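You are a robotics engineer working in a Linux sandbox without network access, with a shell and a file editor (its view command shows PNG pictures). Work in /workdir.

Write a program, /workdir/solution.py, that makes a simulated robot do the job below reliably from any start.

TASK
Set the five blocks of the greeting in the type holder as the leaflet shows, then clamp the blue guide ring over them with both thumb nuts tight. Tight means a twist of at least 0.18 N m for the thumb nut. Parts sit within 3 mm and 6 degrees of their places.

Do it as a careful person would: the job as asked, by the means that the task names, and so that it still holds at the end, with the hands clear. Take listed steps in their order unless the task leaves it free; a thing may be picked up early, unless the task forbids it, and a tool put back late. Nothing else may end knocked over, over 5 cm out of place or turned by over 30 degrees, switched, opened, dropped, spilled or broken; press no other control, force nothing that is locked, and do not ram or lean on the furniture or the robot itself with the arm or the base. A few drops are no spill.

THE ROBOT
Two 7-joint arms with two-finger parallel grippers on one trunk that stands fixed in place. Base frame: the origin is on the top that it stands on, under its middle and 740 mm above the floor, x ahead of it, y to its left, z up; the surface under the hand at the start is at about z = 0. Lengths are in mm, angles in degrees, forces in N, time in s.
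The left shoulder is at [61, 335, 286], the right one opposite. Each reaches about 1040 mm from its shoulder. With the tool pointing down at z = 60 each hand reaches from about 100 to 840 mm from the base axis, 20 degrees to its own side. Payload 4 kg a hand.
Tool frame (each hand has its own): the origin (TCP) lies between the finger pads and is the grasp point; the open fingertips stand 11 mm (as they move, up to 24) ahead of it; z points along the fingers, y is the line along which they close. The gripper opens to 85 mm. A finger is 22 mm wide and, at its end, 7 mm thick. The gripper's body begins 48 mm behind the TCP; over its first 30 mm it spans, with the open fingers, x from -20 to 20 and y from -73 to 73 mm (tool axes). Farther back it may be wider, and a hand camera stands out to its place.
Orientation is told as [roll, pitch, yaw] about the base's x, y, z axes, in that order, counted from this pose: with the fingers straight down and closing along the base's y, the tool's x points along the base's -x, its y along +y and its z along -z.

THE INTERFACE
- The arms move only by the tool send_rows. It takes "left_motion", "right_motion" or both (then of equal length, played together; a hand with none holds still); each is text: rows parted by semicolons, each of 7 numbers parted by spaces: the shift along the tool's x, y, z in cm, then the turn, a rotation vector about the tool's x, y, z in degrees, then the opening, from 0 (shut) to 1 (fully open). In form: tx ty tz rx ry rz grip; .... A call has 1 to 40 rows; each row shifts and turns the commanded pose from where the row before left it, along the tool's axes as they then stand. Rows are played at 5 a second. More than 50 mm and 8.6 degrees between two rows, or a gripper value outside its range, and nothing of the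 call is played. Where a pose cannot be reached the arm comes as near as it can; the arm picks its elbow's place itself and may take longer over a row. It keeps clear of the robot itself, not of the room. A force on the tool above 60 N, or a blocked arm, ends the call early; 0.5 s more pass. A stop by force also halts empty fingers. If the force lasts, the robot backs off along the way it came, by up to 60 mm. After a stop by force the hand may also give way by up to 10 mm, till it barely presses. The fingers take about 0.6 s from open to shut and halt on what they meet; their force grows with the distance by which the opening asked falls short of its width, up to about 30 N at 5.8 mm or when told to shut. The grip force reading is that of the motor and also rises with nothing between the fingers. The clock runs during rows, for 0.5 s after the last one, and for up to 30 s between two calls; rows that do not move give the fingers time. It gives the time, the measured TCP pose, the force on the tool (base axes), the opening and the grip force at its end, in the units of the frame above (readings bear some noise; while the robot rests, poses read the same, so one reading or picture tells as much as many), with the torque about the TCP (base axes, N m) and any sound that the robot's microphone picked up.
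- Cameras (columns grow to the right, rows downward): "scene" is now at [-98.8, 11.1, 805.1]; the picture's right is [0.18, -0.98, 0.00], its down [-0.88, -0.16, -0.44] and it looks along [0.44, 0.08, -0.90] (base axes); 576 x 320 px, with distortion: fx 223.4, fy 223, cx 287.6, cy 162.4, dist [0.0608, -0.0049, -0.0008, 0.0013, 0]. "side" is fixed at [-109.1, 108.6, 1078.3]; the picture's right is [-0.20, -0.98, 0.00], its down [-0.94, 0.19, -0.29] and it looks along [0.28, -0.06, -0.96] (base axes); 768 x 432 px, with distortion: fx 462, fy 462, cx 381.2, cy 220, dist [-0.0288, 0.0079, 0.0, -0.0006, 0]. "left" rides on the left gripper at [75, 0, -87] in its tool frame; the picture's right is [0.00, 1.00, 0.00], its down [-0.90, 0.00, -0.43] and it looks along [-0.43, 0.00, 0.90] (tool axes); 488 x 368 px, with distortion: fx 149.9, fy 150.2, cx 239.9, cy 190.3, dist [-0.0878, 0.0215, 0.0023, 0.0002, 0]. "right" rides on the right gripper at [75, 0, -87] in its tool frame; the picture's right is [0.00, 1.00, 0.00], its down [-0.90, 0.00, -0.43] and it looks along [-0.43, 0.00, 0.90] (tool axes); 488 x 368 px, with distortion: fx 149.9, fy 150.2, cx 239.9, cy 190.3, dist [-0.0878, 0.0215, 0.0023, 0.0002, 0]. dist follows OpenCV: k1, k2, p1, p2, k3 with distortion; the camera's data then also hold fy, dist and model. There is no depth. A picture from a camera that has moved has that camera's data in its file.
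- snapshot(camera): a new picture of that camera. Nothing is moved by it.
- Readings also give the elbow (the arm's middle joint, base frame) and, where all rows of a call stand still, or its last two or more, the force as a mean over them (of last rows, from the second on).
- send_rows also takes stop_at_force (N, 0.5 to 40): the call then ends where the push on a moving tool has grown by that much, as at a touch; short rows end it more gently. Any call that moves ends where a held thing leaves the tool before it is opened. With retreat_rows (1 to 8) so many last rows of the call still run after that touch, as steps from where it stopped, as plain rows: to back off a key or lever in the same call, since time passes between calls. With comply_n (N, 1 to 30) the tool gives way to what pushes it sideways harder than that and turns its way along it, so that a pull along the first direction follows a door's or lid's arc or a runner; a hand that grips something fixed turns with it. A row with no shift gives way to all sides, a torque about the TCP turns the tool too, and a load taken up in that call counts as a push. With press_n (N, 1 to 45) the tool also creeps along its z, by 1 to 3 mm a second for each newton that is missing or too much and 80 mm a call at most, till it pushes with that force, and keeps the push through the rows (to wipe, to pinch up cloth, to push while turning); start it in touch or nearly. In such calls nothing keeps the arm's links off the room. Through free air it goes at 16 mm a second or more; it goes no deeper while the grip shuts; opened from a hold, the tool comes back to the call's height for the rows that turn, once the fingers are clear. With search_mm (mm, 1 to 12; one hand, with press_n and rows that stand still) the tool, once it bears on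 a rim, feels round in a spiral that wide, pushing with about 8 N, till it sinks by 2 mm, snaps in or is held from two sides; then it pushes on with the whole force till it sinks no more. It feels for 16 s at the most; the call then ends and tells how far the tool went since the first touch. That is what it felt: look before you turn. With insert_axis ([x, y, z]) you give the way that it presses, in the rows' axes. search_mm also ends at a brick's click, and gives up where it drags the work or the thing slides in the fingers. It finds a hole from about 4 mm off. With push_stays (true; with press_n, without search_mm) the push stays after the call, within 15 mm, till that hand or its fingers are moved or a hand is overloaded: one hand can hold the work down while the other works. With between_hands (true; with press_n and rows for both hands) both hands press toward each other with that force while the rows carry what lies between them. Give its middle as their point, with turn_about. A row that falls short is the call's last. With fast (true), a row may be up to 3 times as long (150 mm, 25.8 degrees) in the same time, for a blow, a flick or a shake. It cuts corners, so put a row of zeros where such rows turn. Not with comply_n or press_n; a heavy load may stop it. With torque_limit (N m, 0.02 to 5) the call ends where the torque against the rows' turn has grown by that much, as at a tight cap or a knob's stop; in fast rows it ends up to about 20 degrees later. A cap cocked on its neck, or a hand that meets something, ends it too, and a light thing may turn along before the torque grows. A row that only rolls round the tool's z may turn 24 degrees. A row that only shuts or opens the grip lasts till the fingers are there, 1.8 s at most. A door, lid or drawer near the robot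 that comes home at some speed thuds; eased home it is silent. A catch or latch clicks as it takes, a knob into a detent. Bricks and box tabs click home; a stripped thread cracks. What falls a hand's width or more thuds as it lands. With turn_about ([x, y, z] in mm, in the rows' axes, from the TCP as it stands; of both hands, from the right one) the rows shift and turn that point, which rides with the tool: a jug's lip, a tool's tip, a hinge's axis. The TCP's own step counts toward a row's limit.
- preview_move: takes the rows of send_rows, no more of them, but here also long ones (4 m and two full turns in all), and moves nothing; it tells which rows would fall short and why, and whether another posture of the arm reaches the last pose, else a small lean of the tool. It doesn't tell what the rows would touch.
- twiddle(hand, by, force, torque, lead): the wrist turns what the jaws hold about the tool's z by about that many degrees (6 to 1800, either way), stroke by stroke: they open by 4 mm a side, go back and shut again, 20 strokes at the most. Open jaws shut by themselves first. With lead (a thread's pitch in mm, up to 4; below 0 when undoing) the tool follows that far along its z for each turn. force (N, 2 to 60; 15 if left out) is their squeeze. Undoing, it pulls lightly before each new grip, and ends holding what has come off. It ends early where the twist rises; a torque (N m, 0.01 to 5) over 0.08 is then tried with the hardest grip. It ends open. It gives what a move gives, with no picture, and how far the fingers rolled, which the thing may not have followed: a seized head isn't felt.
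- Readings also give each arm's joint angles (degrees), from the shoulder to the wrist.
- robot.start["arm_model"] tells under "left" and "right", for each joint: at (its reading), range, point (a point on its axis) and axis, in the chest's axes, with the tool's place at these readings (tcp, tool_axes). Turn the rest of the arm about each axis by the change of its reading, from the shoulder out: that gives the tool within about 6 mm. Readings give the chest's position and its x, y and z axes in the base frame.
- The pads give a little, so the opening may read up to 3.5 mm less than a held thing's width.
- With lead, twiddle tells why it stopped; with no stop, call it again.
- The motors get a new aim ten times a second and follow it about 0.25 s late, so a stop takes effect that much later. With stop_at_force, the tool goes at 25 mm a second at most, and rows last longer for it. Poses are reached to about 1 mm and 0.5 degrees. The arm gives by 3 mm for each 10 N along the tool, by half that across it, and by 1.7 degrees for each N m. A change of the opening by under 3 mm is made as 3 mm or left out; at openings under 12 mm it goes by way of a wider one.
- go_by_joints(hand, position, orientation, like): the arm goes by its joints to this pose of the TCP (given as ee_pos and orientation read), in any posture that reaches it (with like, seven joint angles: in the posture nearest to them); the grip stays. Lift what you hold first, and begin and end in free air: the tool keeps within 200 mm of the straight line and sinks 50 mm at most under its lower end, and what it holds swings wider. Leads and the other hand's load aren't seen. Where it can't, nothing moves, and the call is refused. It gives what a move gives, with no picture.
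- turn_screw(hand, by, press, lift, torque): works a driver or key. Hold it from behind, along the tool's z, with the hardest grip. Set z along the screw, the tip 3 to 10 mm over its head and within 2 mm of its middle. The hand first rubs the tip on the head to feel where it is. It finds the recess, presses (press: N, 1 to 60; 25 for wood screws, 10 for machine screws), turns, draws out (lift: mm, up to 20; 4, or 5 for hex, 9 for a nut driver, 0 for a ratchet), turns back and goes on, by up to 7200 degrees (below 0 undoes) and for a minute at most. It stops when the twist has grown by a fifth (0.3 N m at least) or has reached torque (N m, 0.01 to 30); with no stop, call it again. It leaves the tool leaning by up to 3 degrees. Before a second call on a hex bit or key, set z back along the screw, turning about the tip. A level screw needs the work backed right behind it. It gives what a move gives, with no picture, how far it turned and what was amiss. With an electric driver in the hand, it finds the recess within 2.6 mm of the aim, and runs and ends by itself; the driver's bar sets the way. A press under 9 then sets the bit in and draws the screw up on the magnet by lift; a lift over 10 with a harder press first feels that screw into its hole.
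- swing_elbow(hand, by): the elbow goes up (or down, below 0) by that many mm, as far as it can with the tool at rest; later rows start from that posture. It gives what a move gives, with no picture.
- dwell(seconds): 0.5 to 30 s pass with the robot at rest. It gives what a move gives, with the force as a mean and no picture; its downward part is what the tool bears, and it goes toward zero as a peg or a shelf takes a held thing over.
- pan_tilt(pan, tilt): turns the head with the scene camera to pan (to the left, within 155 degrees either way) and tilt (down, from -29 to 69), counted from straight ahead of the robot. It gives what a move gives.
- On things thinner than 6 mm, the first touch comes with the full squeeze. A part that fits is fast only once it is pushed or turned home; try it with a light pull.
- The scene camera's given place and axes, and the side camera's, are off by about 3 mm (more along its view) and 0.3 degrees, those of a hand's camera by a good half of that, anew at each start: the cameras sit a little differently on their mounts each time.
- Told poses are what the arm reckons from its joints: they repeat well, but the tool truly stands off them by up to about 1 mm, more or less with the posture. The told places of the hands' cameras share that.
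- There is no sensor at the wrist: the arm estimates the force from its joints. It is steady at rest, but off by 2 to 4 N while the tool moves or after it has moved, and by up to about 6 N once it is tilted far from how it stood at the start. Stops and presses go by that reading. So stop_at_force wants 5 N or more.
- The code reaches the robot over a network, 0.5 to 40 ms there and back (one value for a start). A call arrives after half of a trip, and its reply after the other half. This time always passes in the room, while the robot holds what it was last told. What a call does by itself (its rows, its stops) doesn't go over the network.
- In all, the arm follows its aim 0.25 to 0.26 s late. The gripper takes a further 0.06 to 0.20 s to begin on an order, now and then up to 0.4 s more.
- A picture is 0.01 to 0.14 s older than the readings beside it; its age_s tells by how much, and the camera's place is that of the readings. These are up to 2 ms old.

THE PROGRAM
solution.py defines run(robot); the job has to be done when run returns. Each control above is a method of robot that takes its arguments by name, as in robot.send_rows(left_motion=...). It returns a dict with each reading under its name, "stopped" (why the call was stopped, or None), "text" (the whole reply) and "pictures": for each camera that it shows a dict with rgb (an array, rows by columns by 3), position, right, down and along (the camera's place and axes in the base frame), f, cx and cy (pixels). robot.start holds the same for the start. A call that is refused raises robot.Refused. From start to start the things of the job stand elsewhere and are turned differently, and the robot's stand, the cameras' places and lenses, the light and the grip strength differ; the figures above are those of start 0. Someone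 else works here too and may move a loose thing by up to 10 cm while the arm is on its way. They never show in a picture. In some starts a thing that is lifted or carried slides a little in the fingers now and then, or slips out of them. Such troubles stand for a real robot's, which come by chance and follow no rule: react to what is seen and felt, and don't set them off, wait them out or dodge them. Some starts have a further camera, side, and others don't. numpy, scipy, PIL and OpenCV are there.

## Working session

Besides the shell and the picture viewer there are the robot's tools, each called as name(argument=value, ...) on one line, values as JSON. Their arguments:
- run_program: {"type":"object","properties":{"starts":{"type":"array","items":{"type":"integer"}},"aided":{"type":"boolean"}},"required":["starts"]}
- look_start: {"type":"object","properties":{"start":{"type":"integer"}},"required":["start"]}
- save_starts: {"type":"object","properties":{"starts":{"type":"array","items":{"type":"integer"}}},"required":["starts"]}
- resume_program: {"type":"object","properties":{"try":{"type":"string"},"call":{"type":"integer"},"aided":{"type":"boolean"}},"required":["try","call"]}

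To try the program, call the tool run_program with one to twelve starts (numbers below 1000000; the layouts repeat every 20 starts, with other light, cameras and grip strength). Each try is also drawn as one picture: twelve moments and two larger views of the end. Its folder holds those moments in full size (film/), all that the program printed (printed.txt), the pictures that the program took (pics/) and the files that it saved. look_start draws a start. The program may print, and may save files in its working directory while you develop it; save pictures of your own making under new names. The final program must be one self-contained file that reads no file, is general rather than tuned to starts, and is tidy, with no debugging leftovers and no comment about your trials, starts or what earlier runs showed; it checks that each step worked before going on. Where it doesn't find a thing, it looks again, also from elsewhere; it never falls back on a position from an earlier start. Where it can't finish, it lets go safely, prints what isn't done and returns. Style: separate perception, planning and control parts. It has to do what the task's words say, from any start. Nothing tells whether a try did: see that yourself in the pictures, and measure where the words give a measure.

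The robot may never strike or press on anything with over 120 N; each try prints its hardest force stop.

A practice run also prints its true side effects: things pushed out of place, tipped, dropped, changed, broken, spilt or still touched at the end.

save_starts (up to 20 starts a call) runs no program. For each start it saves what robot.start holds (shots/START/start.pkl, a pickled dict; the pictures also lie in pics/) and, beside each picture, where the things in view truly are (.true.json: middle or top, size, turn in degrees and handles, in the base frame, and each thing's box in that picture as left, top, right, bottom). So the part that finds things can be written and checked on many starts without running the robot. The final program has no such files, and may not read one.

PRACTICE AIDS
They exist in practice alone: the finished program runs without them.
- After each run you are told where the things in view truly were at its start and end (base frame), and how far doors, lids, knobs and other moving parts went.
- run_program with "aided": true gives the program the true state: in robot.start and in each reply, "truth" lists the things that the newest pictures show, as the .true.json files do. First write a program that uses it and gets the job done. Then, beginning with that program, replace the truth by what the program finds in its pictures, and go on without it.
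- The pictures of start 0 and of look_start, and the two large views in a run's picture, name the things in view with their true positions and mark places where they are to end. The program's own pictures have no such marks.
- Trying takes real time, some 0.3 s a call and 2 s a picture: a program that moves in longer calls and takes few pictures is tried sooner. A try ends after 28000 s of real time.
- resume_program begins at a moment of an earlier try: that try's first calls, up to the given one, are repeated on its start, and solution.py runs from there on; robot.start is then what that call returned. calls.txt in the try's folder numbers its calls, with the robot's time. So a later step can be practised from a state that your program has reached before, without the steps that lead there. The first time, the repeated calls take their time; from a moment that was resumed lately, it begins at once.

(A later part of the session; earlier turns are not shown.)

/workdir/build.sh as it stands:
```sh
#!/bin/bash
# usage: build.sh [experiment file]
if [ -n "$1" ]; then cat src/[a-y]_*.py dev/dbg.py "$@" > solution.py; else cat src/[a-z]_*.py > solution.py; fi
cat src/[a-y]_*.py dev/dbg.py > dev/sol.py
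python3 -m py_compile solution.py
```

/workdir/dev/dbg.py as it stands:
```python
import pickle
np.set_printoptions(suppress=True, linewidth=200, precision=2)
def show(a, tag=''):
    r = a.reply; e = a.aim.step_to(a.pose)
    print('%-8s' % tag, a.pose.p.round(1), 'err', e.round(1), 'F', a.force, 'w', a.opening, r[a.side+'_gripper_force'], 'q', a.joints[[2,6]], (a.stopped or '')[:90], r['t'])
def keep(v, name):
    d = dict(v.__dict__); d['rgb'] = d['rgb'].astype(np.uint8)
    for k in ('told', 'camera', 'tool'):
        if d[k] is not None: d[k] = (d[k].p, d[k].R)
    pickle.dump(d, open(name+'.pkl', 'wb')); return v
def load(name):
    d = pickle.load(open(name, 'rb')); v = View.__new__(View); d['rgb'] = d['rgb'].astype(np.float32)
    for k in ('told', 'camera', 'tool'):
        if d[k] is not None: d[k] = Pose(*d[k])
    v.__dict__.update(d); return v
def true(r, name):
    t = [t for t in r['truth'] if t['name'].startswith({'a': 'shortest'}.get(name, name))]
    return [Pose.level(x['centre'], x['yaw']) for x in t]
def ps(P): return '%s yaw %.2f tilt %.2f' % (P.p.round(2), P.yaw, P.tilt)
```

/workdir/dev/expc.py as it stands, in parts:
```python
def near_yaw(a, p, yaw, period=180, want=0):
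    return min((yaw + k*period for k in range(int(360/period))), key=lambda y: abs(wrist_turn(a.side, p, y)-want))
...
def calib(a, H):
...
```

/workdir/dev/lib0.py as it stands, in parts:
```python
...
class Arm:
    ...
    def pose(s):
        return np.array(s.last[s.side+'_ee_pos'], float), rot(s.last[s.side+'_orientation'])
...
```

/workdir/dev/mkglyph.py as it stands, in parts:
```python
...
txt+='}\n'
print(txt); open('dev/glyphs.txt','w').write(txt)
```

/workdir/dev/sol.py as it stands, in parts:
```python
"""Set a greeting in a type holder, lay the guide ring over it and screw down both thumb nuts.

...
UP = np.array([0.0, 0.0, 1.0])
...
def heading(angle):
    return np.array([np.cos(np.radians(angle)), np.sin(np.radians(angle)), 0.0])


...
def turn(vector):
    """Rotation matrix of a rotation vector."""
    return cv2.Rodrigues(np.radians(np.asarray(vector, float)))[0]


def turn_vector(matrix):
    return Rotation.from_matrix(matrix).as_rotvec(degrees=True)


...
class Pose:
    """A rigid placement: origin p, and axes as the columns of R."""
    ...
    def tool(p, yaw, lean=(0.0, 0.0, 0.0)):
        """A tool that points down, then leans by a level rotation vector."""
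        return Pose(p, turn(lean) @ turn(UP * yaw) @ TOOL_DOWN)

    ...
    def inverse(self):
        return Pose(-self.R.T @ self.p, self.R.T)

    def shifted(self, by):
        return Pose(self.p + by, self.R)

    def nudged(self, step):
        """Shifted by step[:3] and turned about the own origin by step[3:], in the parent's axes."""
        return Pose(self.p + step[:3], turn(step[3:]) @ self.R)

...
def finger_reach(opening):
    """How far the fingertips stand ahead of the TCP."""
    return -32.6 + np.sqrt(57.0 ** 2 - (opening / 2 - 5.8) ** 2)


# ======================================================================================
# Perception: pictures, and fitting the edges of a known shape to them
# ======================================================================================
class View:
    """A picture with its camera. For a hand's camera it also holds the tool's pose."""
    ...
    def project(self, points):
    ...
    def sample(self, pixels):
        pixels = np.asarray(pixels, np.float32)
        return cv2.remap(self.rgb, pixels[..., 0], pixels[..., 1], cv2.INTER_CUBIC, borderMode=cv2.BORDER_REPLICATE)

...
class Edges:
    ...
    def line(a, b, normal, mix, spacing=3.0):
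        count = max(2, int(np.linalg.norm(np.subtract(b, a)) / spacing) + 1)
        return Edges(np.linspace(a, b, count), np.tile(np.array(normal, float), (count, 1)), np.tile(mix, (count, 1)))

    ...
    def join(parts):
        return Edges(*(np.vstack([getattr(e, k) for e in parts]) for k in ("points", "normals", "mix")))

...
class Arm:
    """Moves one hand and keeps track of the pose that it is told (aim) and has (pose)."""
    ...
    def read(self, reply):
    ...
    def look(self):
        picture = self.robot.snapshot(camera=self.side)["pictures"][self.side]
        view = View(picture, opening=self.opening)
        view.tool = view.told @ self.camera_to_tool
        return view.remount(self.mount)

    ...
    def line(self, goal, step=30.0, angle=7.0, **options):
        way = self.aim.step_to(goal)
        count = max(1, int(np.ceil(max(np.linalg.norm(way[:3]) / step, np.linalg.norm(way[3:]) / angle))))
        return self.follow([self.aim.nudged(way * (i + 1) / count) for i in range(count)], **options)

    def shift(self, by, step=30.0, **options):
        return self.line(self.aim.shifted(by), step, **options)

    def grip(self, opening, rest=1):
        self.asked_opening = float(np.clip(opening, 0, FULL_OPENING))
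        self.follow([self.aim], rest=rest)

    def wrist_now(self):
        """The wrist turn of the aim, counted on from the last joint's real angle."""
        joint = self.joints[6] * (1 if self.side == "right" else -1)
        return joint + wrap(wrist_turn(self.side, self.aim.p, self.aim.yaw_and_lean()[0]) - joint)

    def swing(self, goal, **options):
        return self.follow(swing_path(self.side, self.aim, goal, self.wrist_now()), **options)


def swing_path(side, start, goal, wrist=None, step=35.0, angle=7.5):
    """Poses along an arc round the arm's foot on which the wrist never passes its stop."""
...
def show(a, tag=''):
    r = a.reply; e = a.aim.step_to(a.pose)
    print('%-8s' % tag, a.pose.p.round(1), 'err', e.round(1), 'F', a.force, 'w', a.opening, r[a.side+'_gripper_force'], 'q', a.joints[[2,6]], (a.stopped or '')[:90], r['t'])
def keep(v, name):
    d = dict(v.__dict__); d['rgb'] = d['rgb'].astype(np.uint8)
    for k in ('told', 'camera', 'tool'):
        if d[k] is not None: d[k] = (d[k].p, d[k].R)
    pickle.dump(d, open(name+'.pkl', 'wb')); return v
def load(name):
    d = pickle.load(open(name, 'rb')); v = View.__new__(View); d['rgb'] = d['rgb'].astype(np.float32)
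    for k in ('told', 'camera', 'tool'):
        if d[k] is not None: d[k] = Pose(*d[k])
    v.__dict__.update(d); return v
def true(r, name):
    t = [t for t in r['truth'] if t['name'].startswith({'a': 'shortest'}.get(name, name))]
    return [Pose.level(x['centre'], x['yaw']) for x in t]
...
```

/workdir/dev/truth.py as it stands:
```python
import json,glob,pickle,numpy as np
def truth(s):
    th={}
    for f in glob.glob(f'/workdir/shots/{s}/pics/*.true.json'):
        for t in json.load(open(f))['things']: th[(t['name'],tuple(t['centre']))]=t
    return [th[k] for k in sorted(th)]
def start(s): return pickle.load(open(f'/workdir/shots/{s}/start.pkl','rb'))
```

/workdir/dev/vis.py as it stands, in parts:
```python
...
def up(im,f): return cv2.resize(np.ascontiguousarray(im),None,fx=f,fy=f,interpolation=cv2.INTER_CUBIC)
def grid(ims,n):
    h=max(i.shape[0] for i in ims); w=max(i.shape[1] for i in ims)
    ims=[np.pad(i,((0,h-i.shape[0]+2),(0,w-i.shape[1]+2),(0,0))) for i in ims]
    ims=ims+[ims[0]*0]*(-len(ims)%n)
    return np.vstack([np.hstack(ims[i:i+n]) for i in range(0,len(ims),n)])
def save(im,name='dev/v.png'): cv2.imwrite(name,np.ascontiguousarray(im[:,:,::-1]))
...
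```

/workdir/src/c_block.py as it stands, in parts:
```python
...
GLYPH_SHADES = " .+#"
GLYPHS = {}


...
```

```bash
cd /workdir; python3 - <<'EOF'
import sys; sys.path.insert(0,'dev')
from truth import *
import re
src=open('src/c_block.py').read()
src=src.replace('GLYPHS = {}\n',open('dev/glyphs.txt').read())
open('src/c_block.py','w').write(src)
for s in range(20):
    T=truth(s); Lf=[t for t in T if t['name']=='leaflet'][0]
    a=np.radians(Lf['yaw']); ex=np.array([np.cos(a),np.sin(a)]); n=np.array([np.sin(a),-np.cos(a)]); c=np.array(Lf['centre'][:2])+96.5*n
    out=[]
    for t in T:
        if t['name'] in('leaflet','ring rest'): continue
        d=np.array(t['centre'][:2])-c
        out.append('%s(%d,%d)'%(t['name'][:3],d@ex,d@n))
        if t['name']=='type holder':
            b=np.radians(t['yaw']); 
            for k in (1,-1):
                q=np.array(t['centre'][:2])+60*k*np.array([np.cos(b),np.sin(b)]); e=q-c
                out.append('S(%d,%d|L%d R%d)'%(e@ex,e@n,np.hypot(*(q-[60,330])),np.hypot(*(q-[60,-330]))))
    print(s,'axes',int((np.array([60,330])-c)@n),int((np.array([60,-330])-c)@n),' '.join(out))
EOF
cut -c1-400 runs/007_start0/printed.txt | sed -n 20,90p
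```

```text
0 axes 409 420 day(-127,68) gui(119,210) hav(-36,389) hea(-280,207) lov(-275,268) sho(-157,370) thu(-38,83) thu(32,51) typ(-129,220) S(-70,209|L347 R430) S(-188,230|L244 R529)
1 axes 509 67 day(-230,414) gui(214,180) hav(-105,310) hea(-182,247) lov(14,232) sho(-281,365) thu(39,158) thu(35,54) typ(-108,138) S(-115,79|L446 R610) S(-101,198|L328 R610)
2 axes 426 392 day(36,43) gui(207,67) hav(-182,69) hea(-115,191) lov(-115,229) sho(-65,177) thu(121,410) thu(-82,124) typ(79,248) S(19,241|L383 R356) S(138,256|L485 R245)
3 axes 456 14 day(-223,256) gui(219,123) hav(-289,46) hea(-242,187) lov(33,63) sho(-207,112) thu(124,317) thu(126,235) typ(-50,198) S(-44,257|L199 R564) S(-57,138|L319 R536)
4 axes 390 -51 day(-274,219) gui(153,147) hav(-311,52) hea(-324,97) lov(-85,108) sho(5,105) thu(281,79) thu(26,285) typ(-68,265) S(-66,325|L274 R845) S(-70,205|L328 R803)
5 axes 515 49 day(96,72) gui(242,86) hav(-131,57) hea(-135,319) lov(-196,330) sho(-44,99) thu(149,315) thu(167,167) typ(-80,218) S(-140,217|L426 R789) S(-20,219|L348 R673)
6 axes 459 471 day(-210,136) gui(147,205) hav(-212,85) hea(-370,182) lov(-330,288) sho(-105,424) thu(106,349) thu(-21,114) typ(-73,238) S(-25,273|L453 R316) S(-122,202|L407 R435)
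7 axes 424 -8 day(-292,157) gui(285,223) hav(-141,144) hea(-213,69) lov(-231,229) sho(-31,50) thu(-94,245) thu(-63,159) typ(48,157) S(108,161|L290 R644) S(-11,152|L364 R758)
8 axes 513 46 day(43,78) gui(207,137) hav(-50,95) hea(-239,202) lov(-19,158) sho(-118,443) thu(244,367) thu(73,203) typ(-91,277) S(-94,217|L342 R662) S(-88,337|L242 R697)
9 axes 462 462 day(-85,305) gui(175,137) hav(114,245) hea(-151,281) lov(-94,181) sho(-343,314) thu(119,392) thu(25,45) typ(23,253) S(21,193|L285 R624) S(26,313|L180 R578)
10 axes 516 58 day(-267,193) gui(309,186) hav(-43,105) hea(-181,140) lov(-21,188) sho(-162,204) thu(56,324) thu(154,126) typ(-177,331) S(-122,357|L324 R814) S(-231,306|L444 R900)
11 axes 408 -97 day(-35,91) gui(347,99) hav(16,330) hea(71,241) lov(46,404) sho(17,257) thu(375,215) thu(276,291) typ(131,111) S(81,145|L388 R751) S(180,76|L381 R636)
12 axes 455 5 day(-241,104) gui(206,115) hav(-103,262) hea(-41,68) lov(57,257) sho(-189,28) thu(177,339) thu(67,203) typ(-56,152) S(3,160|L311 R602) S(-115,145|L379 R715)
13 axes 509 34 day(-205,168) gui(235,163) hav(-208,322) hea(-212,77) lov(-85,66) sho(-120,250) thu(21,311) thu(-76,168) typ(33,144) S(58,199|L322 R404) S(9,89|L421 R422)
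14 axes -101 396 day(34,227) gui(211,111) hav(-99,177) hea(-180,43) lov(22,156) sho(-122,262) thu(-65,274) thu(123,287) typ(145,416) S(145,356|L825 R256) S(145,476|L898 R266)
15 axes 462 -3 day(-170,131) gui(233,70) hav(-245,71) hea(-100,132) lov(-19,216) sho(77,259) thu(193,216) thu(79,204) typ(38,101) S(-19,84|L426 R670) S(95,118|L354 R563)
16 axes 405 -44 day(-187,78) gui(106,184) hav(-64,56) hea(-164,209) lov(-180,127) sho(-241,63) thu(-110,208) thu(-118,50) typ(-121,349) S(-86,397|L173 R791) S(-156,300|L264 R804)
17 axes 433 -33 day(-203,306) gui(284,86) hav(-73,334) hea(26,44) lov(-171,167) sho(-144,116) thu(329,-13) thu(144,74) typ(45,195) S(5,150|L427 R809) S(86,240|L308 R759)
18 axes 464 430 day(29,383) gui(285,95) hav(-190,162) hea(-105,130) lov(-43,276) sho(-297,118) thu(242,185) thu(54,194) typ(161,277) S(164,337|L513 R186) S(158,217|L549 R271)
19 axes 505 31 day(-300,53) gui(226,79) hav(-195,116) hea(103,209) lov(-103,239) sho(-92,306) thu(113,64) thu(50,103) typ(113,367) S(56,386|L162 R669) S(170,349|L157 R554)
['t: 104.6', 'left_ee_pos: [525.9, 464.9, 289.3]'] strokes: 5 [] [0.01, -0.04, -0.12]
tw       [263.4  48.6  62.7] err [0. 0. 0. 0. 0. 0.] F [ 0.  -0.6 -1.1] w 38.4 0.0 q [  44.1 -142.2]  104.6
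   dz -8.908141057031003
t: 104.6
left_ee_pos: [525.9, 464.9, 289.3]
left_orientation: [0.0, 0.0, 0.0]
left_wrist_force: [0.5, 0.3, 0.6]
left_mean force: [0.53, 0.24, 0.54]
left_torque: [-0.03, 0.05, -0.04]
left_grip_width: 85.3
left_gripper_force: 0.0
left_joint angles: [14.3, 30.6, 51.8, 78.7, -23.8, 82.0, -143.1]
left_elbow: [274.0, 284.1, 645.0]
right_ee_pos: [263.4, 48.6, 62.7]
right_orientation: [0.1, 0.1, 61.5]
right_wrist_force: [0.0, -0.6, -1.1]
right_mean force: [0.05, -0.56, -1.28]
right_torque: [0.01, -0.04, -0.12]
right_grip_width: 38.4
right_gripper_force: 0.0
right_joint angles: [90.6, 42.0, 44.1, 109.5, -40.8, 45.6, -142.2]
right_elbow: [64.0, -44.8, 596.0]
chest position: [0.0, -0.1, 285.9]
chest axes: [[1.0, 0.0, 0.0], [0.0, 1.0, 0.0], [0.0, 0.0, 1.0]]
head pan, tilt: [10.2, 63.8]
fingers rolled: 720.0
strokes: 5 dict_keys(['stopped', 'text', 't', 'left_ee_pos', 'left_orientation', 'left_wrist_force', 'left_mean force', 'left_torque', 'left_grip_width', 'left_gripper_force', 'left_joint angles', 'left_elbow', 'right_ee_pos', 'right_orientation', 'right_wrist_force', 'right_mean force', 'right_torque', 'right_grip_width', 'right_gripper_force', 'right_joint angles', 'right_elbow', 'chest position
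['t: 163.0', 'left_ee_pos: [525.9, 464.9, 289.4]'] strokes: 5 [] [-0.08, -0.15, -0.09]
tw       [264.1  49.4  60.6] err [0. 0. 0. 0. 0. 0.] F [ 0.   0.4 -0.4] w 38.4 0.1 q [  38.  -146.3]  163.0
   dz -11.008141057031004
['t: 240.0', 'left_ee_pos: [525.9, 464.9, 289.4]'] stopped: the twist at the wrist rose to the torque asked for [] [0.14, 0.08, 0.05]
tw       [264.2  49.1  59. ] err [0. 0. 0. 0. 0. 0.] F [ 0.9 -0.8 -0.6] w 38.4 0.0 q [ -6.5 -26.2] the twist at the wrist rose to the torque asked for 240.0
   dz -12.608141057031006
holder [-1.   -0.62 -0.14  0.    0.   -0.87] 0.3717948717948718
nut [423.77 -49.77  15.  ] yaw 0.00 tilt 0.00 0.6944444444444444
   settle [-0.1 -0.9 -0.1  0.2  0.  -0.2]
   settle [-0.6  0.1  0.2 -0.3 -0.1 -0.2]
   settle [ 0.5 -0.1 -0.1  0.2 -0.   0.3]
   settle [-0.1 -0.3  0.   0.2  0.  -0.2]
shut     [423.9 -49.6  27.7] err [ 0.4  0.8 -0.3  0.2  0.2  0.3] F [ 0.7  0.8 -0.4] w 25.2 29.8 q [-40.4 104.2]  255.3
in hand [-1.03  0.68 -0.02 -0.    0.03  0.  ] 0.5636363636363636
   settle [ 0.8 -0.2  0.6  0.2 -0.1  0. ]
   settle [-0.3 -0.3 -0.1  0.1 -0.   0. ]
   settle [-0.4  0.1  0.6  0.2 -0.1  0. ]
   settle [ 0.3  0.6  0.  -0.4 -0.1  0. ]
down     [239.6 165.3  71.7] err [-0.4 -0.2  0.  -0.1  0.3 -0. ] F [ 0.6 -0.7  1.2] w 25.2 29.5 q [-14.1 -10.1] stopped in row 6 (right hand): the force on the tool changed by as much as was asked; the  268.3
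   dz 0.08181114943413093
['t: 290.3', 'left_ee_pos: [525.9, 464.9, 289.4]'] stopped: the grip shut on nothing [] [-0.21, 0.05, -0.16]
tw       [240.  165.7  75.7] err [0. 0. 0. 0. 0. 0.] F [0.3 1.  0.5] w 0.0 24.1 q [-11.4 -18.6] the grip shut on nothing 290.3
   dz 4.081811149434131
t: 290.3
left_ee_pos: [525.9, 464.9, 289.4]
left_orientation: [0.0, 0.0, 0.0]
left_wrist_force: [0.5, 0.5, 0.7]
left_mean force: [0.51, 0.49, 0.64]
left_torque: [-0.07, 0.07, -0.04]
left_grip_width: 85.3
left_gripper_force: 0.1
left_joint angles: [14.2, 30.6, 51.8, 78.7, -23.8, 81.9, -143.1]
left_elbow: [274.0, 284.0, 646.2]
right_ee_pos: [240.0, 165.7, 75.7]
right_orientation: [0.2, 0.3, -120.0]
right_wrist_force: [0.3, 1.0, 0.5]
right_mean force: [0.07, 1.39, 1.57]
right_torque: [-0.21, 0.05, -0.16]
right_grip_width: 0.0
right_gripper_force: 24.1
right_joint angles: [63.3, 44.2, -11.4, 87.3, 10.8, 49.3, -18.6]
right_elbow: [195.9, -71.0, 587.9]
chest position: [0.0, -0.1, 285.9]
chest axes: [[1.0, 0.0, 0.0], [0.0, 1.0, 0.0], [0.0, 0.0, 1.0]]
```

View /workdir/dev/scenes0.png

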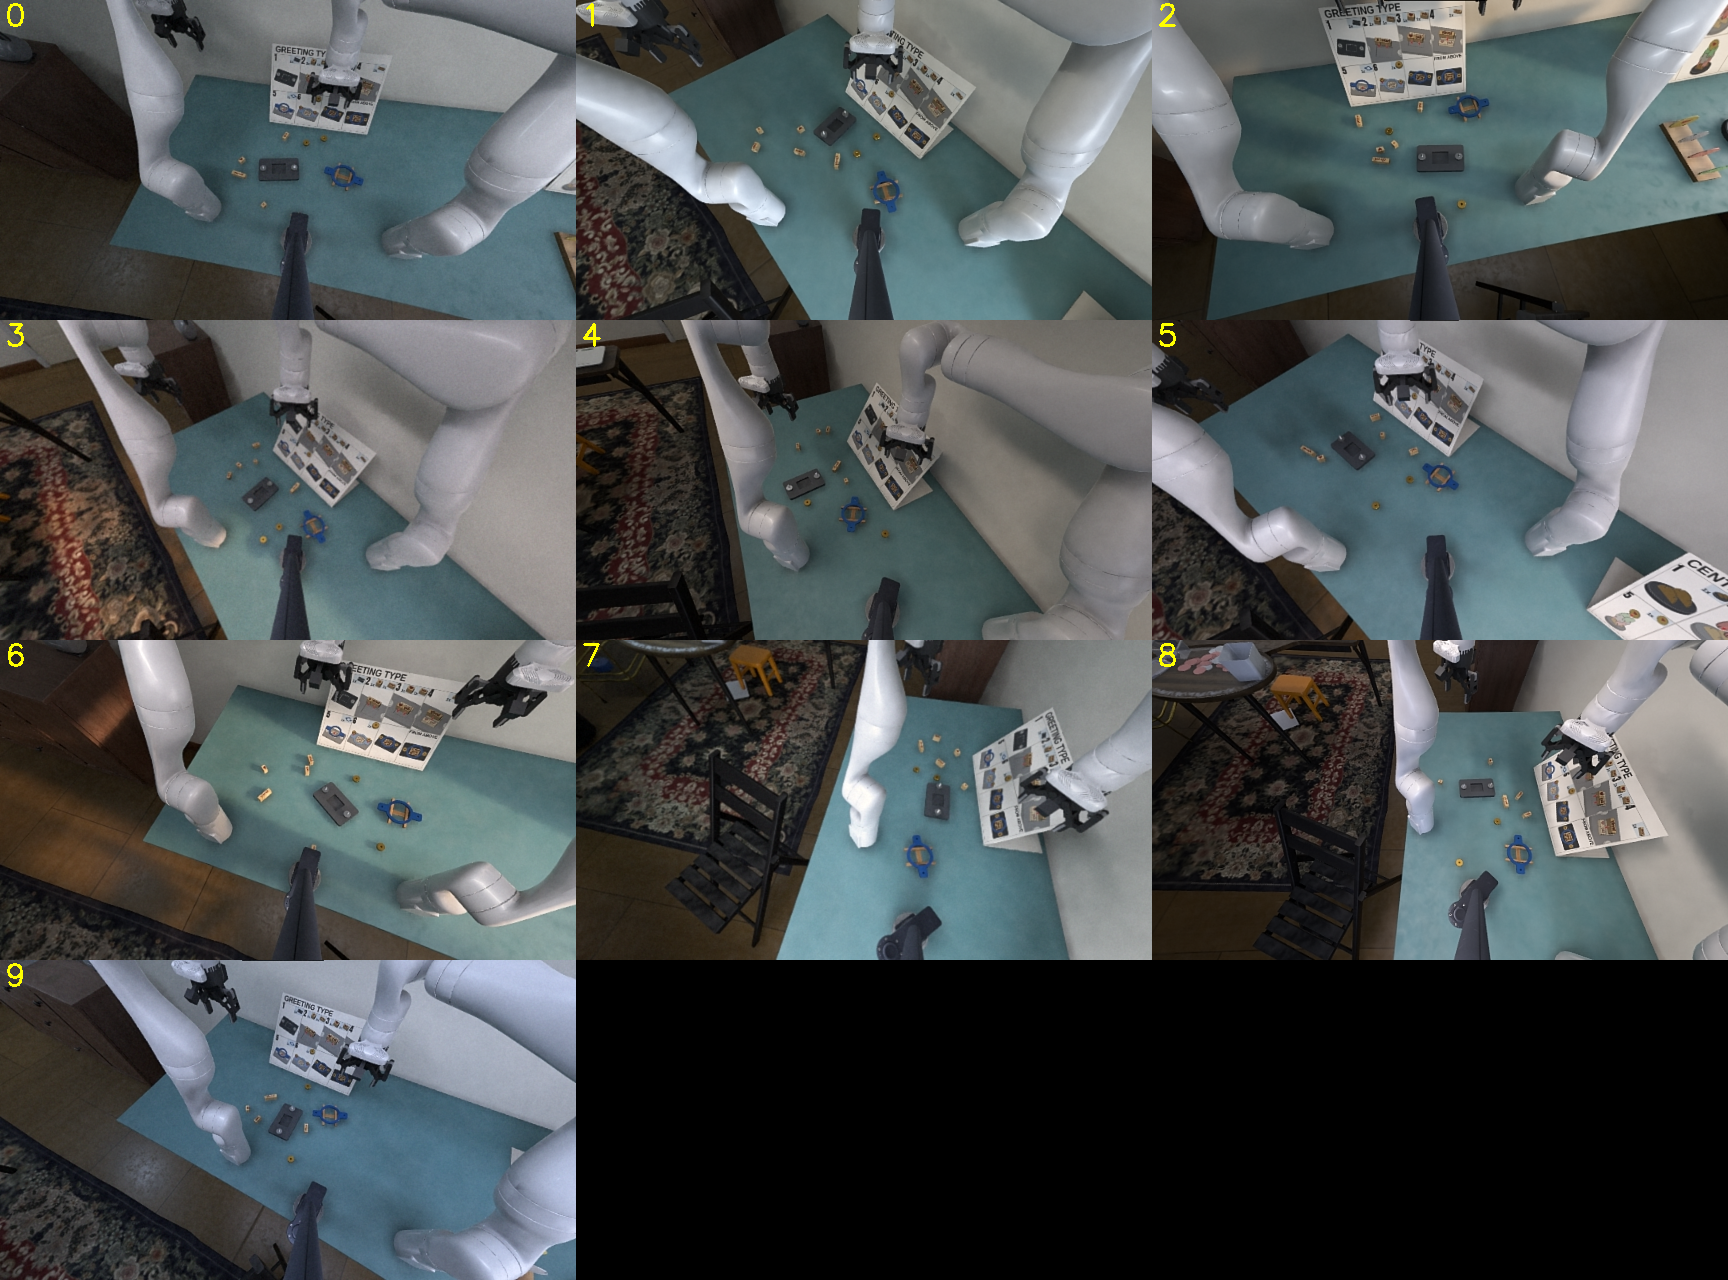

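```bash
cd /workdir; cat > dev/exp6.py <<'EOF'
def snap(robot, cam, name):
    return keep(View(robot.snapshot(camera=cam)['pictures'][cam]), name)
def run(robot):
    a, b = Arm(robot, 'right'), Arm(robot, 'left')
    b.shift(UP*120)
    a.swing(Pose.tool([300, -100, 300], 0))
    import pickle
    # the left camera looks level at the right hand
    goal = Pose.tool([300+75, 170, 345], 0)
    b.swing(Pose.tool([330, 250, 400], -90))
    b.swing(Pose.tool([330, 130, 300], -90+180*0, (-64.5, 0, 0)), rest=2); show(b, 'L')
    for k, (yaw, w) in enumerate(((0, 85), (-90, 85), (-90, 30), (-90, 0))):
        a.swing(Pose.tool([300, -150, 300], yaw)); a.grip(w, 3); show(a, 'R')
        v = b.look(); keep(v, 'env%d' % k); pickle.dump((a.pose.p, a.pose.R), open('pose%d.pkl' % k, 'wb'))
    b.swing(Pose.tool([330, 330, 400], -90))
    a.swing(Pose.tool([260, -30, 150], -10, (0, 55, 0)), rest=2); show(a, 'R'); keep(a.look(), 'mast0')
    a.swing(Pose.tool([200, -150, 150], -60), rest=2); show(a, 'R'); keep(a.look(), 'mast1')
    r = robot.preview_move(right_motion="0 0 -5 0 0 0 0.3"); print(r)
    for yaw in (0, -45, -90, -135, 45):
        for x in (140, 120, 100, 85, 70):
            g = Pose.tool([x, 0, 32], yaw); path = swing_path('right', a.aim, g.shifted(UP*100), a.wrist_now(), 100, 30)+[g]
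            rows, at = [], a.aim
            for p in path:
                s = at.inverse() @ p; at = p; rows.append(" ".join(f"{v:.3f}" for v in (*s.p/10, *turn_vector(s.R), 0.35)))
            r = robot.preview_move(right_motion=';'.join(rows)); print(yaw, x, len(rows), r['text'][:300].replace('\n', ' | '))
EOF
./build.sh dev/exp6.py
```

```text
(no output)
```

run_program(starts=[0], aided=true)

```text
start 0: the program ran to its end; ended at 31 s after 47 calls; force stops 0; side effects: none; picture: runs/008_start0/film.png
truly, at the start (base frame, mm): type holder middle [253.0, 108.0, 22.0], turned -79.0 degrees; have type block middle [85.0, 12.0, 12.0], turned 116.0 degrees; shortest type block middle [102.0, 133.0, 12.0], turned 146.0 degrees; day type block middle [405.0, 109.0, 12.0], turned 158.0 degrees; heart type block middle [263.0, 259.0, 12.0], turned -33.0 degrees; lovely type block middle [202.0, 253.0, 12.0], turned -97.0 degrees; guide ring middle [267.0, -141.0, 15.0], turned -101.0 degrees; thumb nut middle [391.0, 19.0, 8.0], turned -101.0 degrees; thumb nut middle [425.0, -51.0, 8.0], turned -15.0 degrees; leaflet middle [572.0, -16.0, 133.0], turned -89.0 degrees; ring rest middle [267.0, -141.0, 6.0], turned -101.0 degrees
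truly, at the end (base frame, mm): type holder middle [253.0, 108.0, 22.0], turned -79.0 degrees; have type block middle [85.0, 12.0, 12.0], turned 116.0 degrees; shortest type block middle [102.0, 133.0, 12.0], turned 146.0 degrees; day type block middle [405.0, 109.0, 12.0], turned 158.0 degrees; heart type block middle [263.0, 259.0, 12.0], turned -33.0 degrees; lovely type block middle [202.0, 253.0, 12.0], turned -97.0 degrees; guide ring middle [267.0, -141.0, 15.0], turned -101.0 degrees; thumb nut middle [391.0, 19.0, 8.0], turned -101.0 degrees; thumb nut middle [425.0, -51.0, 8.0], turned -15.0 degrees; ring rest middle [267.0, -141.0, 6.0], turned -101.0 degrees; leaflet middle [572.0, -16.0, 133.0], turned -89.0 degrees
[0.0, 12.0]}, {'name': 'leaflet', 'centre': [572.0, -16.0, 133.0], 'size': [420.0, 193.0, 265.0], 'yaw': -89.0, 'tilt': 0, 'foot_top_z': [0.0, 265.0]}], 'pictures': {}}
0 140 3 every row is in reach
0 120 3 every row is in reach
0 100 4 right hand would fall short: row 4 (row 4: the arm would meet the robot's body; short by 28.0 mm and 0.0 degrees; no clear posture reaches the last pose from here; it does with the tool turned by [-15.0, 0.0, 0.0] degrees about the base axes)
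0 85 4 right hand would fall short: row 4 (row 4: the arm would meet the robot's body; short by 88.0 mm and 0.0 degrees; no clear posture reaches the last pose from here; it does with the tool turned by [-11.0, 11.0, 0.0] degrees about the base axes)
0 70 4 right hand would fall short: row 3, 4 (row 3: the arm would meet the robot's body; short by 14.0 mm and 4.0 degrees; no clear posture reaches the last pose from here; it does with the tool turned by [-30.0, 0.0, 0.0] degrees about the base axes)
-45 140 3 every row is in reach
-45 120 3 every row is in reach
-45 100 4 every row is in reach
-45 85 4 every row is in reach
-45 70 4 right hand would fall short: row 4 (row 4: the arm would meet the robot's body; short by 14.0 mm and 0.0 degrees; no clear posture reaches the last pose from here; it does with the tool turned by [-11.0, 11.0, 0.0] degrees about the base axes)
-90 140 3 every row is in reach
-90 120 3 every row is in reach
-90 100 4 every row is in reach
-90 85 4 right hand would fall short: row 4 (row 4: the arm would meet the robot's body; short by 11.0 mm and 0.0 degrees; no clear posture reaches the last pose from here; it does with the tool turned by [0.0, 15.0, 0.0] degrees about the base axes)
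-90 70 4 right hand would fall short: row 4 (row 4: the arm would meet the robot's body; short by 49.0 mm and 0.0 degrees; no clear posture reaches the last pose from here; it does with the tool turned by [0.0, 15.0, 0.0] degrees about the base axes)
-135 140 5 every row is in reach
-135 120 5 every row is in reach
-135 100 5 every row is in reach
-135 85 5 every row is in reach
-135 70 5 every row is in reach
45 140 5 every row is in reach
45 120 5 every row is in reach
45 100 5 every row is in reach
45 85 5 every row is in reach
45 70 5 right hand would fall short: row 5 (row 5: the arm would meet the robot's body; short by 10.0 mm and 0.0 degrees; no clear posture reaches the last pose from here; it does with the tool turned by [-11.0, 11.0, 0.0] degrees about the base axes)
```

```bash
cd /workdir; cut -c1-250 runs/008_start0/printed.txt | head -9; cat > dev/t3.py <<'EOF'
from sol import *
from vis import save, up, grid
R='runs/008_start0/'
ims=[]
for k in range(4):
    v=load(R+f'env{k}.pkl'); T=Pose(*pickle.load(open(R+f'pose{k}.pkl','rb')))
    A,Z=np.meshgrid(np.arange(-130,130,.6),np.arange(-330,40,.6))
    P=np.stack([A,A*0,Z],-1) if k==0 else np.stack([A*0,A,Z],-1)
    im=np.clip(v.sample(v.project(T(P))),0,255).astype(np.uint8)
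    for a in range(-120,121,20): im[:,int((a+130)/.6)]=im[:,int((a+130)/.6)]*0.6+np.array([100,0,0])*(a%100==0)
    for z in range(-320,40,20): im[int((z+330)/.6)]=im[int((z+330)/.6)]*0.6+np.array([100,0,0])*(z%100==0)
    ims.append(im)
top=grid(ims,4)
bot=grid([up(load(R+f'mast{k}.pkl').rgb.astype(np.uint8),1.7) for k in range(2)],2)
save(grid([top,bot],1))
EOF
PYTHONPATH=dev python3 dev/t3.py
```

```text
L        [330.7 130.4 300.7] err [ 0.7  0.4  0.7 -0.   0.   0.2] F [-1.7  0.8 -0.6] w 85.3 0.1 q [ 46.5 -27.1]  8.3
R        [ 300.1 -149.8  299.7] err [ 0.1  0.2 -0.3  0.1 -0.   0. ] F [ 0.6  0.8 -0.7] w 85.3 0.1 q [ -4.7 143.4]  10.6
R        [ 300.4 -149.9  299.9] err [ 0.4  0.1 -0.1 -0.1 -0.1  0. ] F [-0.2 -0.9 -0.4] w 85.3 0.1 q [-5.4 53.1]  14.9
R        [ 300.4 -149.9  299.8] err [ 0.4  0.1 -0.2 -0.1 -0.1  0. ] F [-0.1 -0.8 -0.5] w 30.4 0.0 q [-5.4 53.1]  17.5
R        [ 300.4 -149.9  299.8] err [ 0.4  0.1 -0.2 -0.1 -0.1  0. ] F [-0.2 -0.8 -0.4] w 0.0 24.0 q [-5.4 53.1]  20.0
R        [259.5 -29.8 149.6] err [-0.5  0.2 -0.4 -0.2 -0.2 -0.2] F [0.2 0.  0.4] w 0.0 23.9 q [-21.8 134.8]  26.9
R        [ 199.7 -149.7  150. ] err [-0.3  0.3  0.  -0.  -0.1  0. ] F [ 0.4 -0.8  0. ] w 0.0 23.9 q [-9.6 66.2]  30.6
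{'stopped': None, 'text': 'every row is in reach', 'every row is in reach': '', 'truth': [{'name': 'type holder', 'centre': [253.0, 108.0, 22.0], 'size': [156.0, 92.0, 44.0], 'yaw': -79.0, 'tilt': 0, 'foot_top_z': [0.0, 44.0]}, {'name': 'have type bl
0 140 3 every row is in reachTraceback (most recent call last):
  File "/workdir/dev/t3.py", line 1, in <module>
    from sol import *
  File "/workdir/dev/sol.py", line 9, in <module>
    import cv2
ModuleNotFoundError: No module named 'cv2'
```

View /workdir/dev/v.png

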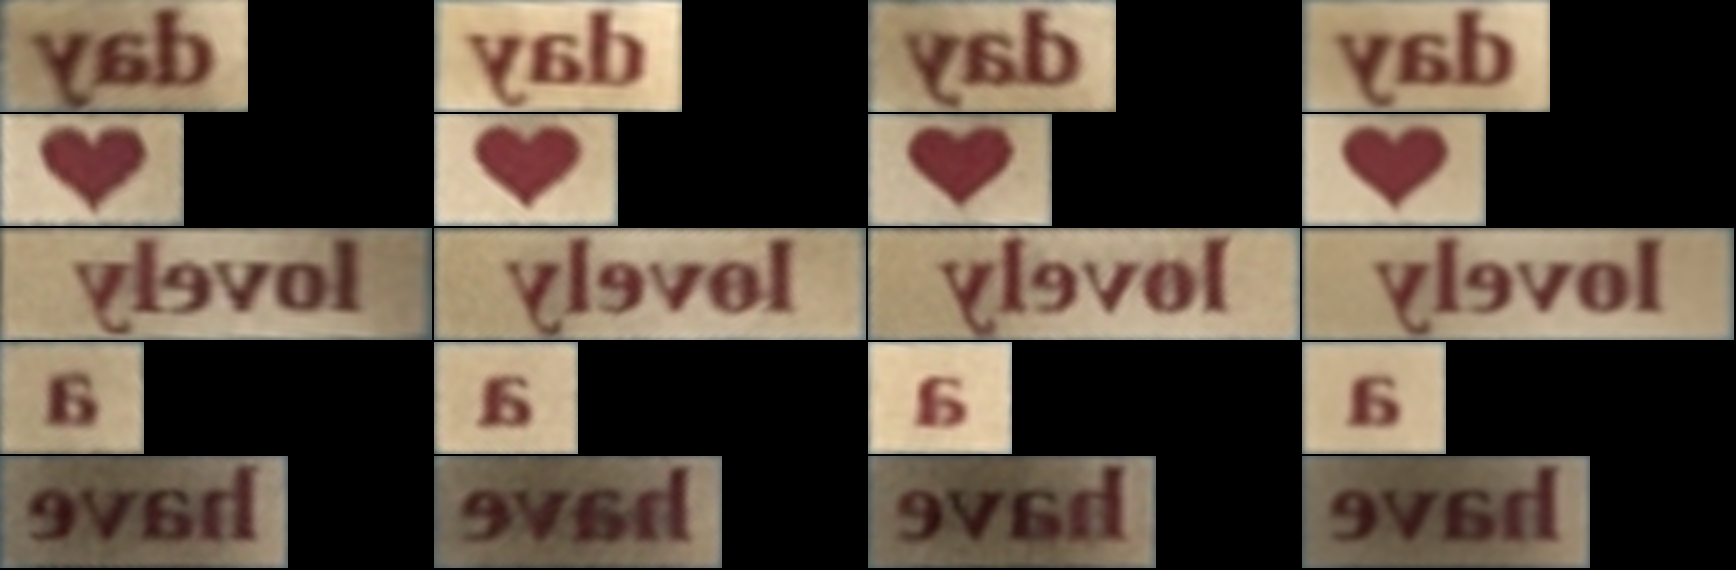

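View /workdir/runs/008_start0/film.png

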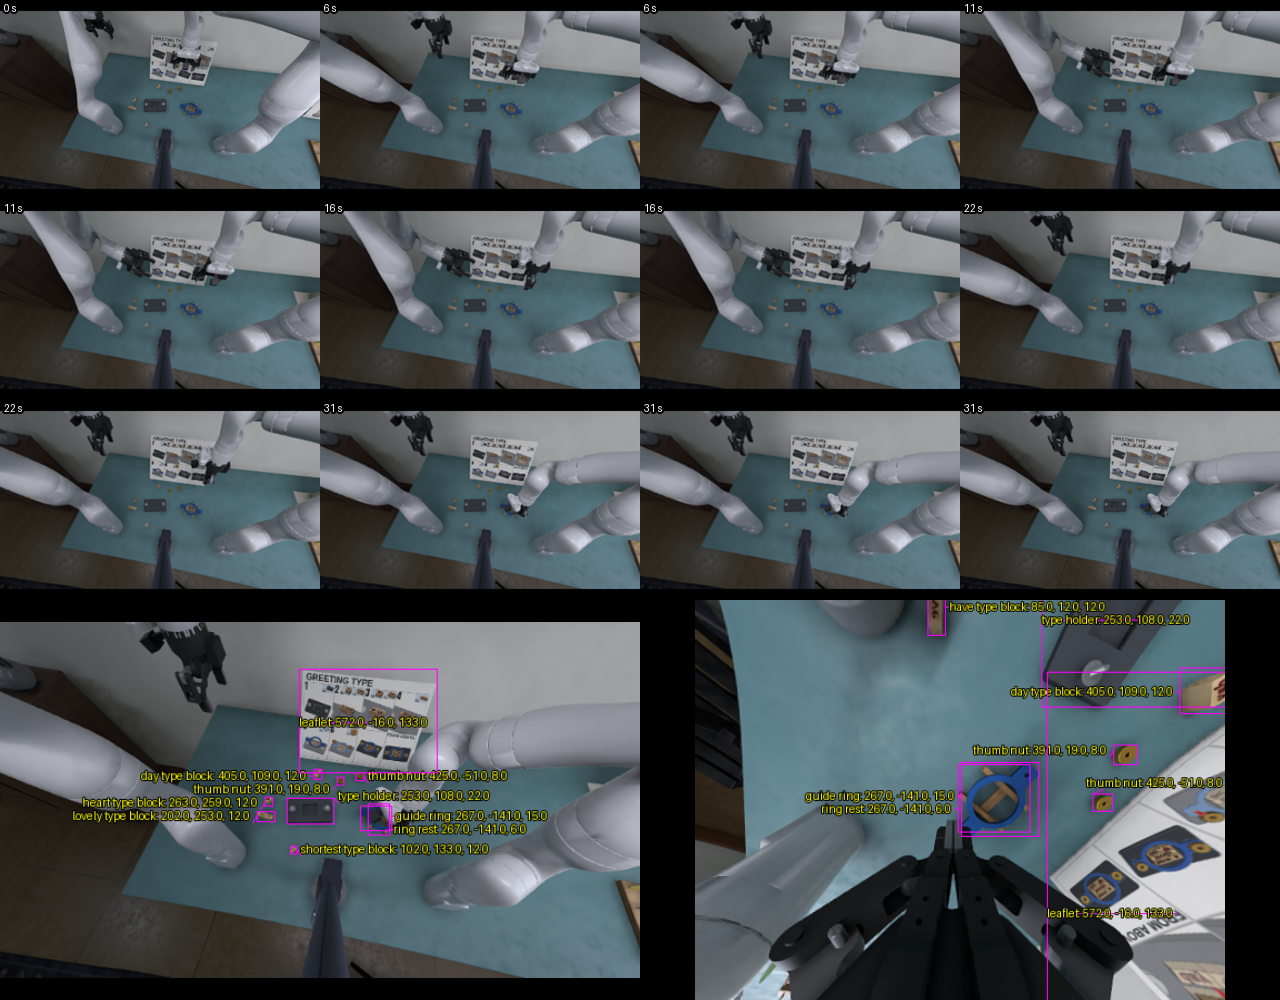

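```bash
cd /workdir; python3 dev/t3.py
```

```text
(no output)
```

View /workdir/dev/v.png

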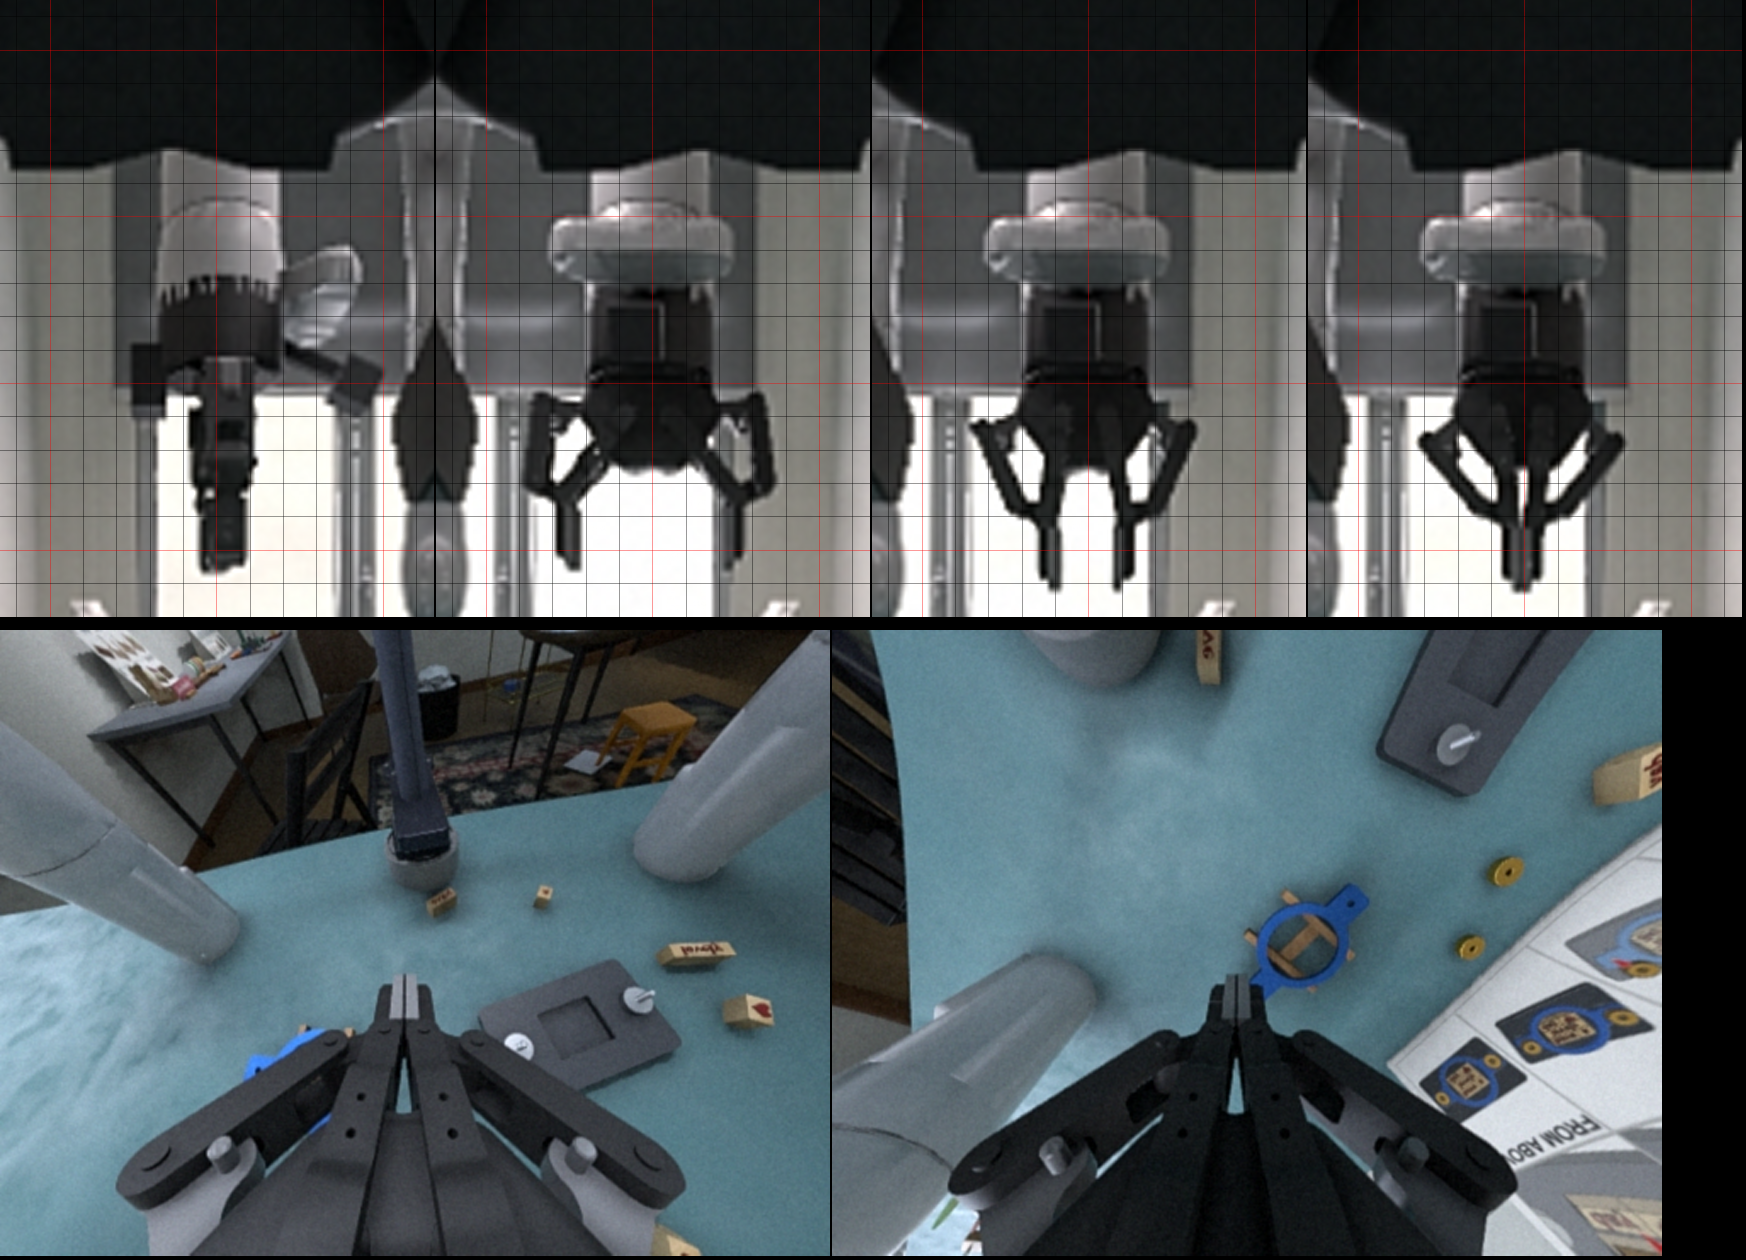

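```bash
cd /workdir; cat > dev/exp7.py <<'EOF'
def run(robot):
    S = robot.start
    a, b = Arm(robot, 'right'), Arm(robot, 'left')
    print(S['arm_model']['right'])
    H = true(S, 'type holder')[0]; H.p[2] = 0
    H = calib(a, H)
    # oblique looks at the sides
    for k, (yaw, lean) in enumerate(((H.yaw+90, 35), (H.yaw-90, 25))):
        g = Pose.tool(H.p+UP*70+heading(yaw)*-35, yaw); g = g @ Pose([0, 0, 0], turn([0, -lean, 0]))
        a.shift(UP*30); a.swing(g, rest=2); show(a, 'side'); keep(a.look(), 'side%d' % k)
    yaw = near_yaw(a, H.p, H.yaw)
    side = H.R[:, 1]*(1 if H.R[0, 1] < 0 else -1)
    g = Pose.tool(np.r_[(H.p + side*33.7)[:2], 8+finger_reach(26)], yaw)
    a.shift(UP*30); a.swing(g.shifted(UP*55)); a.grip(40); a.shift(-UP*55, 5, stop_at_force=6); show(a, 'down'); a.grip(0, 3); show(a, 'shut'); keep(a.look(), 'held')
    for i in range(4):
        a.line(a.aim.nudged(np.r_[-20, -5, 0, 0, 0, 10]), 4, 2); show(a, 'drag'); print(a.reply['right_torque'])
    a.shift(UP*12, 2, rest=3); show(a, 'lift'); print(a.reply['right_torque']); keep(a.look(), 'lifted')
    a.shift(-UP*12, 2, rest=3); show(a, 'lift')
    a.grip(40); a.shift(UP*100)
    for z in (30, 45, 60, 100):
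      for r in (255, 245, 238, 230, 222, 215, 205):
        g = Pose.tool([60+r, -330, z], -180); rows, at = [], a.aim
        for p in swing_path('right', a.aim, g.shifted(UP*100), a.wrist_now(), 100, 30)+[g]:
            s = at.inverse() @ p; at = p; rows.append(" ".join(f"{v:.3f}" for v in (*s.p/10, *turn_vector(s.R), 0.35)))
        t = robot.preview_move(right_motion=';'.join(rows))['text']
        if 'every' not in t: print(z, r, t[:200]); break
EOF
./build.sh dev/exp7.py
```

```text
(no output)
```

run_program(starts=[0], aided=true)

```text
start 0: the program crashed; ended at 0 s after 0 calls; force stops 0; side effects: none; picture: runs/009_start0/film.png
truly, at the start (base frame, mm): type holder middle [253.0, 108.0, 22.0], turned -79.0 degrees; have type block middle [85.0, 12.0, 12.0], turned 116.0 degrees; shortest type block middle [102.0, 133.0, 12.0], turned 146.0 degrees; day type block middle [405.0, 109.0, 12.0], turned 158.0 degrees; heart type block middle [263.0, 259.0, 12.0], turned -33.0 degrees; lovely type block middle [202.0, 253.0, 12.0], turned -97.0 degrees; guide ring middle [267.0, -141.0, 15.0], turned -101.0 degrees; thumb nut middle [391.0, 19.0, 8.0], turned -101.0 degrees; thumb nut middle [425.0, -51.0, 8.0], turned -15.0 degrees; leaflet middle [572.0, -16.0, 133.0], turned -89.0 degrees; ring rest middle [267.0, -141.0, 6.0], turned -101.0 degrees
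truly, at the end (base frame, mm): type holder middle [253.0, 108.0, 22.0], turned -79.0 degrees; have type block middle [85.0, 12.0, 12.0], turned 116.0 degrees; shortest type block middle [102.0, 133.0, 12.0], turned 146.0 degrees; day type block middle [405.0, 109.0, 12.0], turned 158.0 degrees; heart type block middle [263.0, 259.0, 12.0], turned -33.0 degrees; lovely type block middle [202.0, 253.0, 12.0], turned -97.0 degrees; guide ring middle [267.0, -141.0, 15.0], turned -101.0 degrees; thumb nut middle [391.0, 19.0, 8.0], turned -101.0 degrees; thumb nut middle [425.0, -51.0, 8.0], turned -15.0 degrees; leaflet middle [572.0, -16.0, 133.0], turned -89.0 degrees; ring rest middle [267.0, -141.0, 6.0], turned -101.0 degrees
{'at': [38.4, 18.42, -6.38, 88.86, 2.07, 72.75, 134.96], 'range': [[-175.0, 175.0], [-126.0, 126.0], [-175.0, 175.0], [2.0, 145.0], [-175.0, 175.0], [-117.0, 117.0], [-175.0, 175.0]], 'point': [[60.0, -330.0, -128.3], [63.3, -334.2, 0.0], [119.4, -297.9, 199.6], [167.0, -252.1, 399.5], [303.2, -106.5, 338.2], [374.5, -34.7, 306.9], [374.5, -34.3, 139.5]], 'axis': [[0.0, 0.0, 1.0], [-0.6212, 0.7836, 0.0], [-0.2476, -0.1963, -0.9488], [-0.7, 0.7132, 0.0351], [-0.6746, -0.6766, 0.2951], [-0.7081, 0.7062, 0.0006], [-0.0006, -0.0014, 1.0]], 'slides': [False, False, False, False, False, False, False], 'tcp': [374.6, -34.1, -2.6], 'tool_axes': [[-1.0, -0.0007, -0.0006], [-0.0007, 1.0, 0.0014], [0.0006, 0.0014, -1.0]]}
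Traceback (most recent call last):
  File "solution.py", line 752, in run
    H = calib(a, H)
        ^^^^^
NameError: name 'calib' is not defined
```

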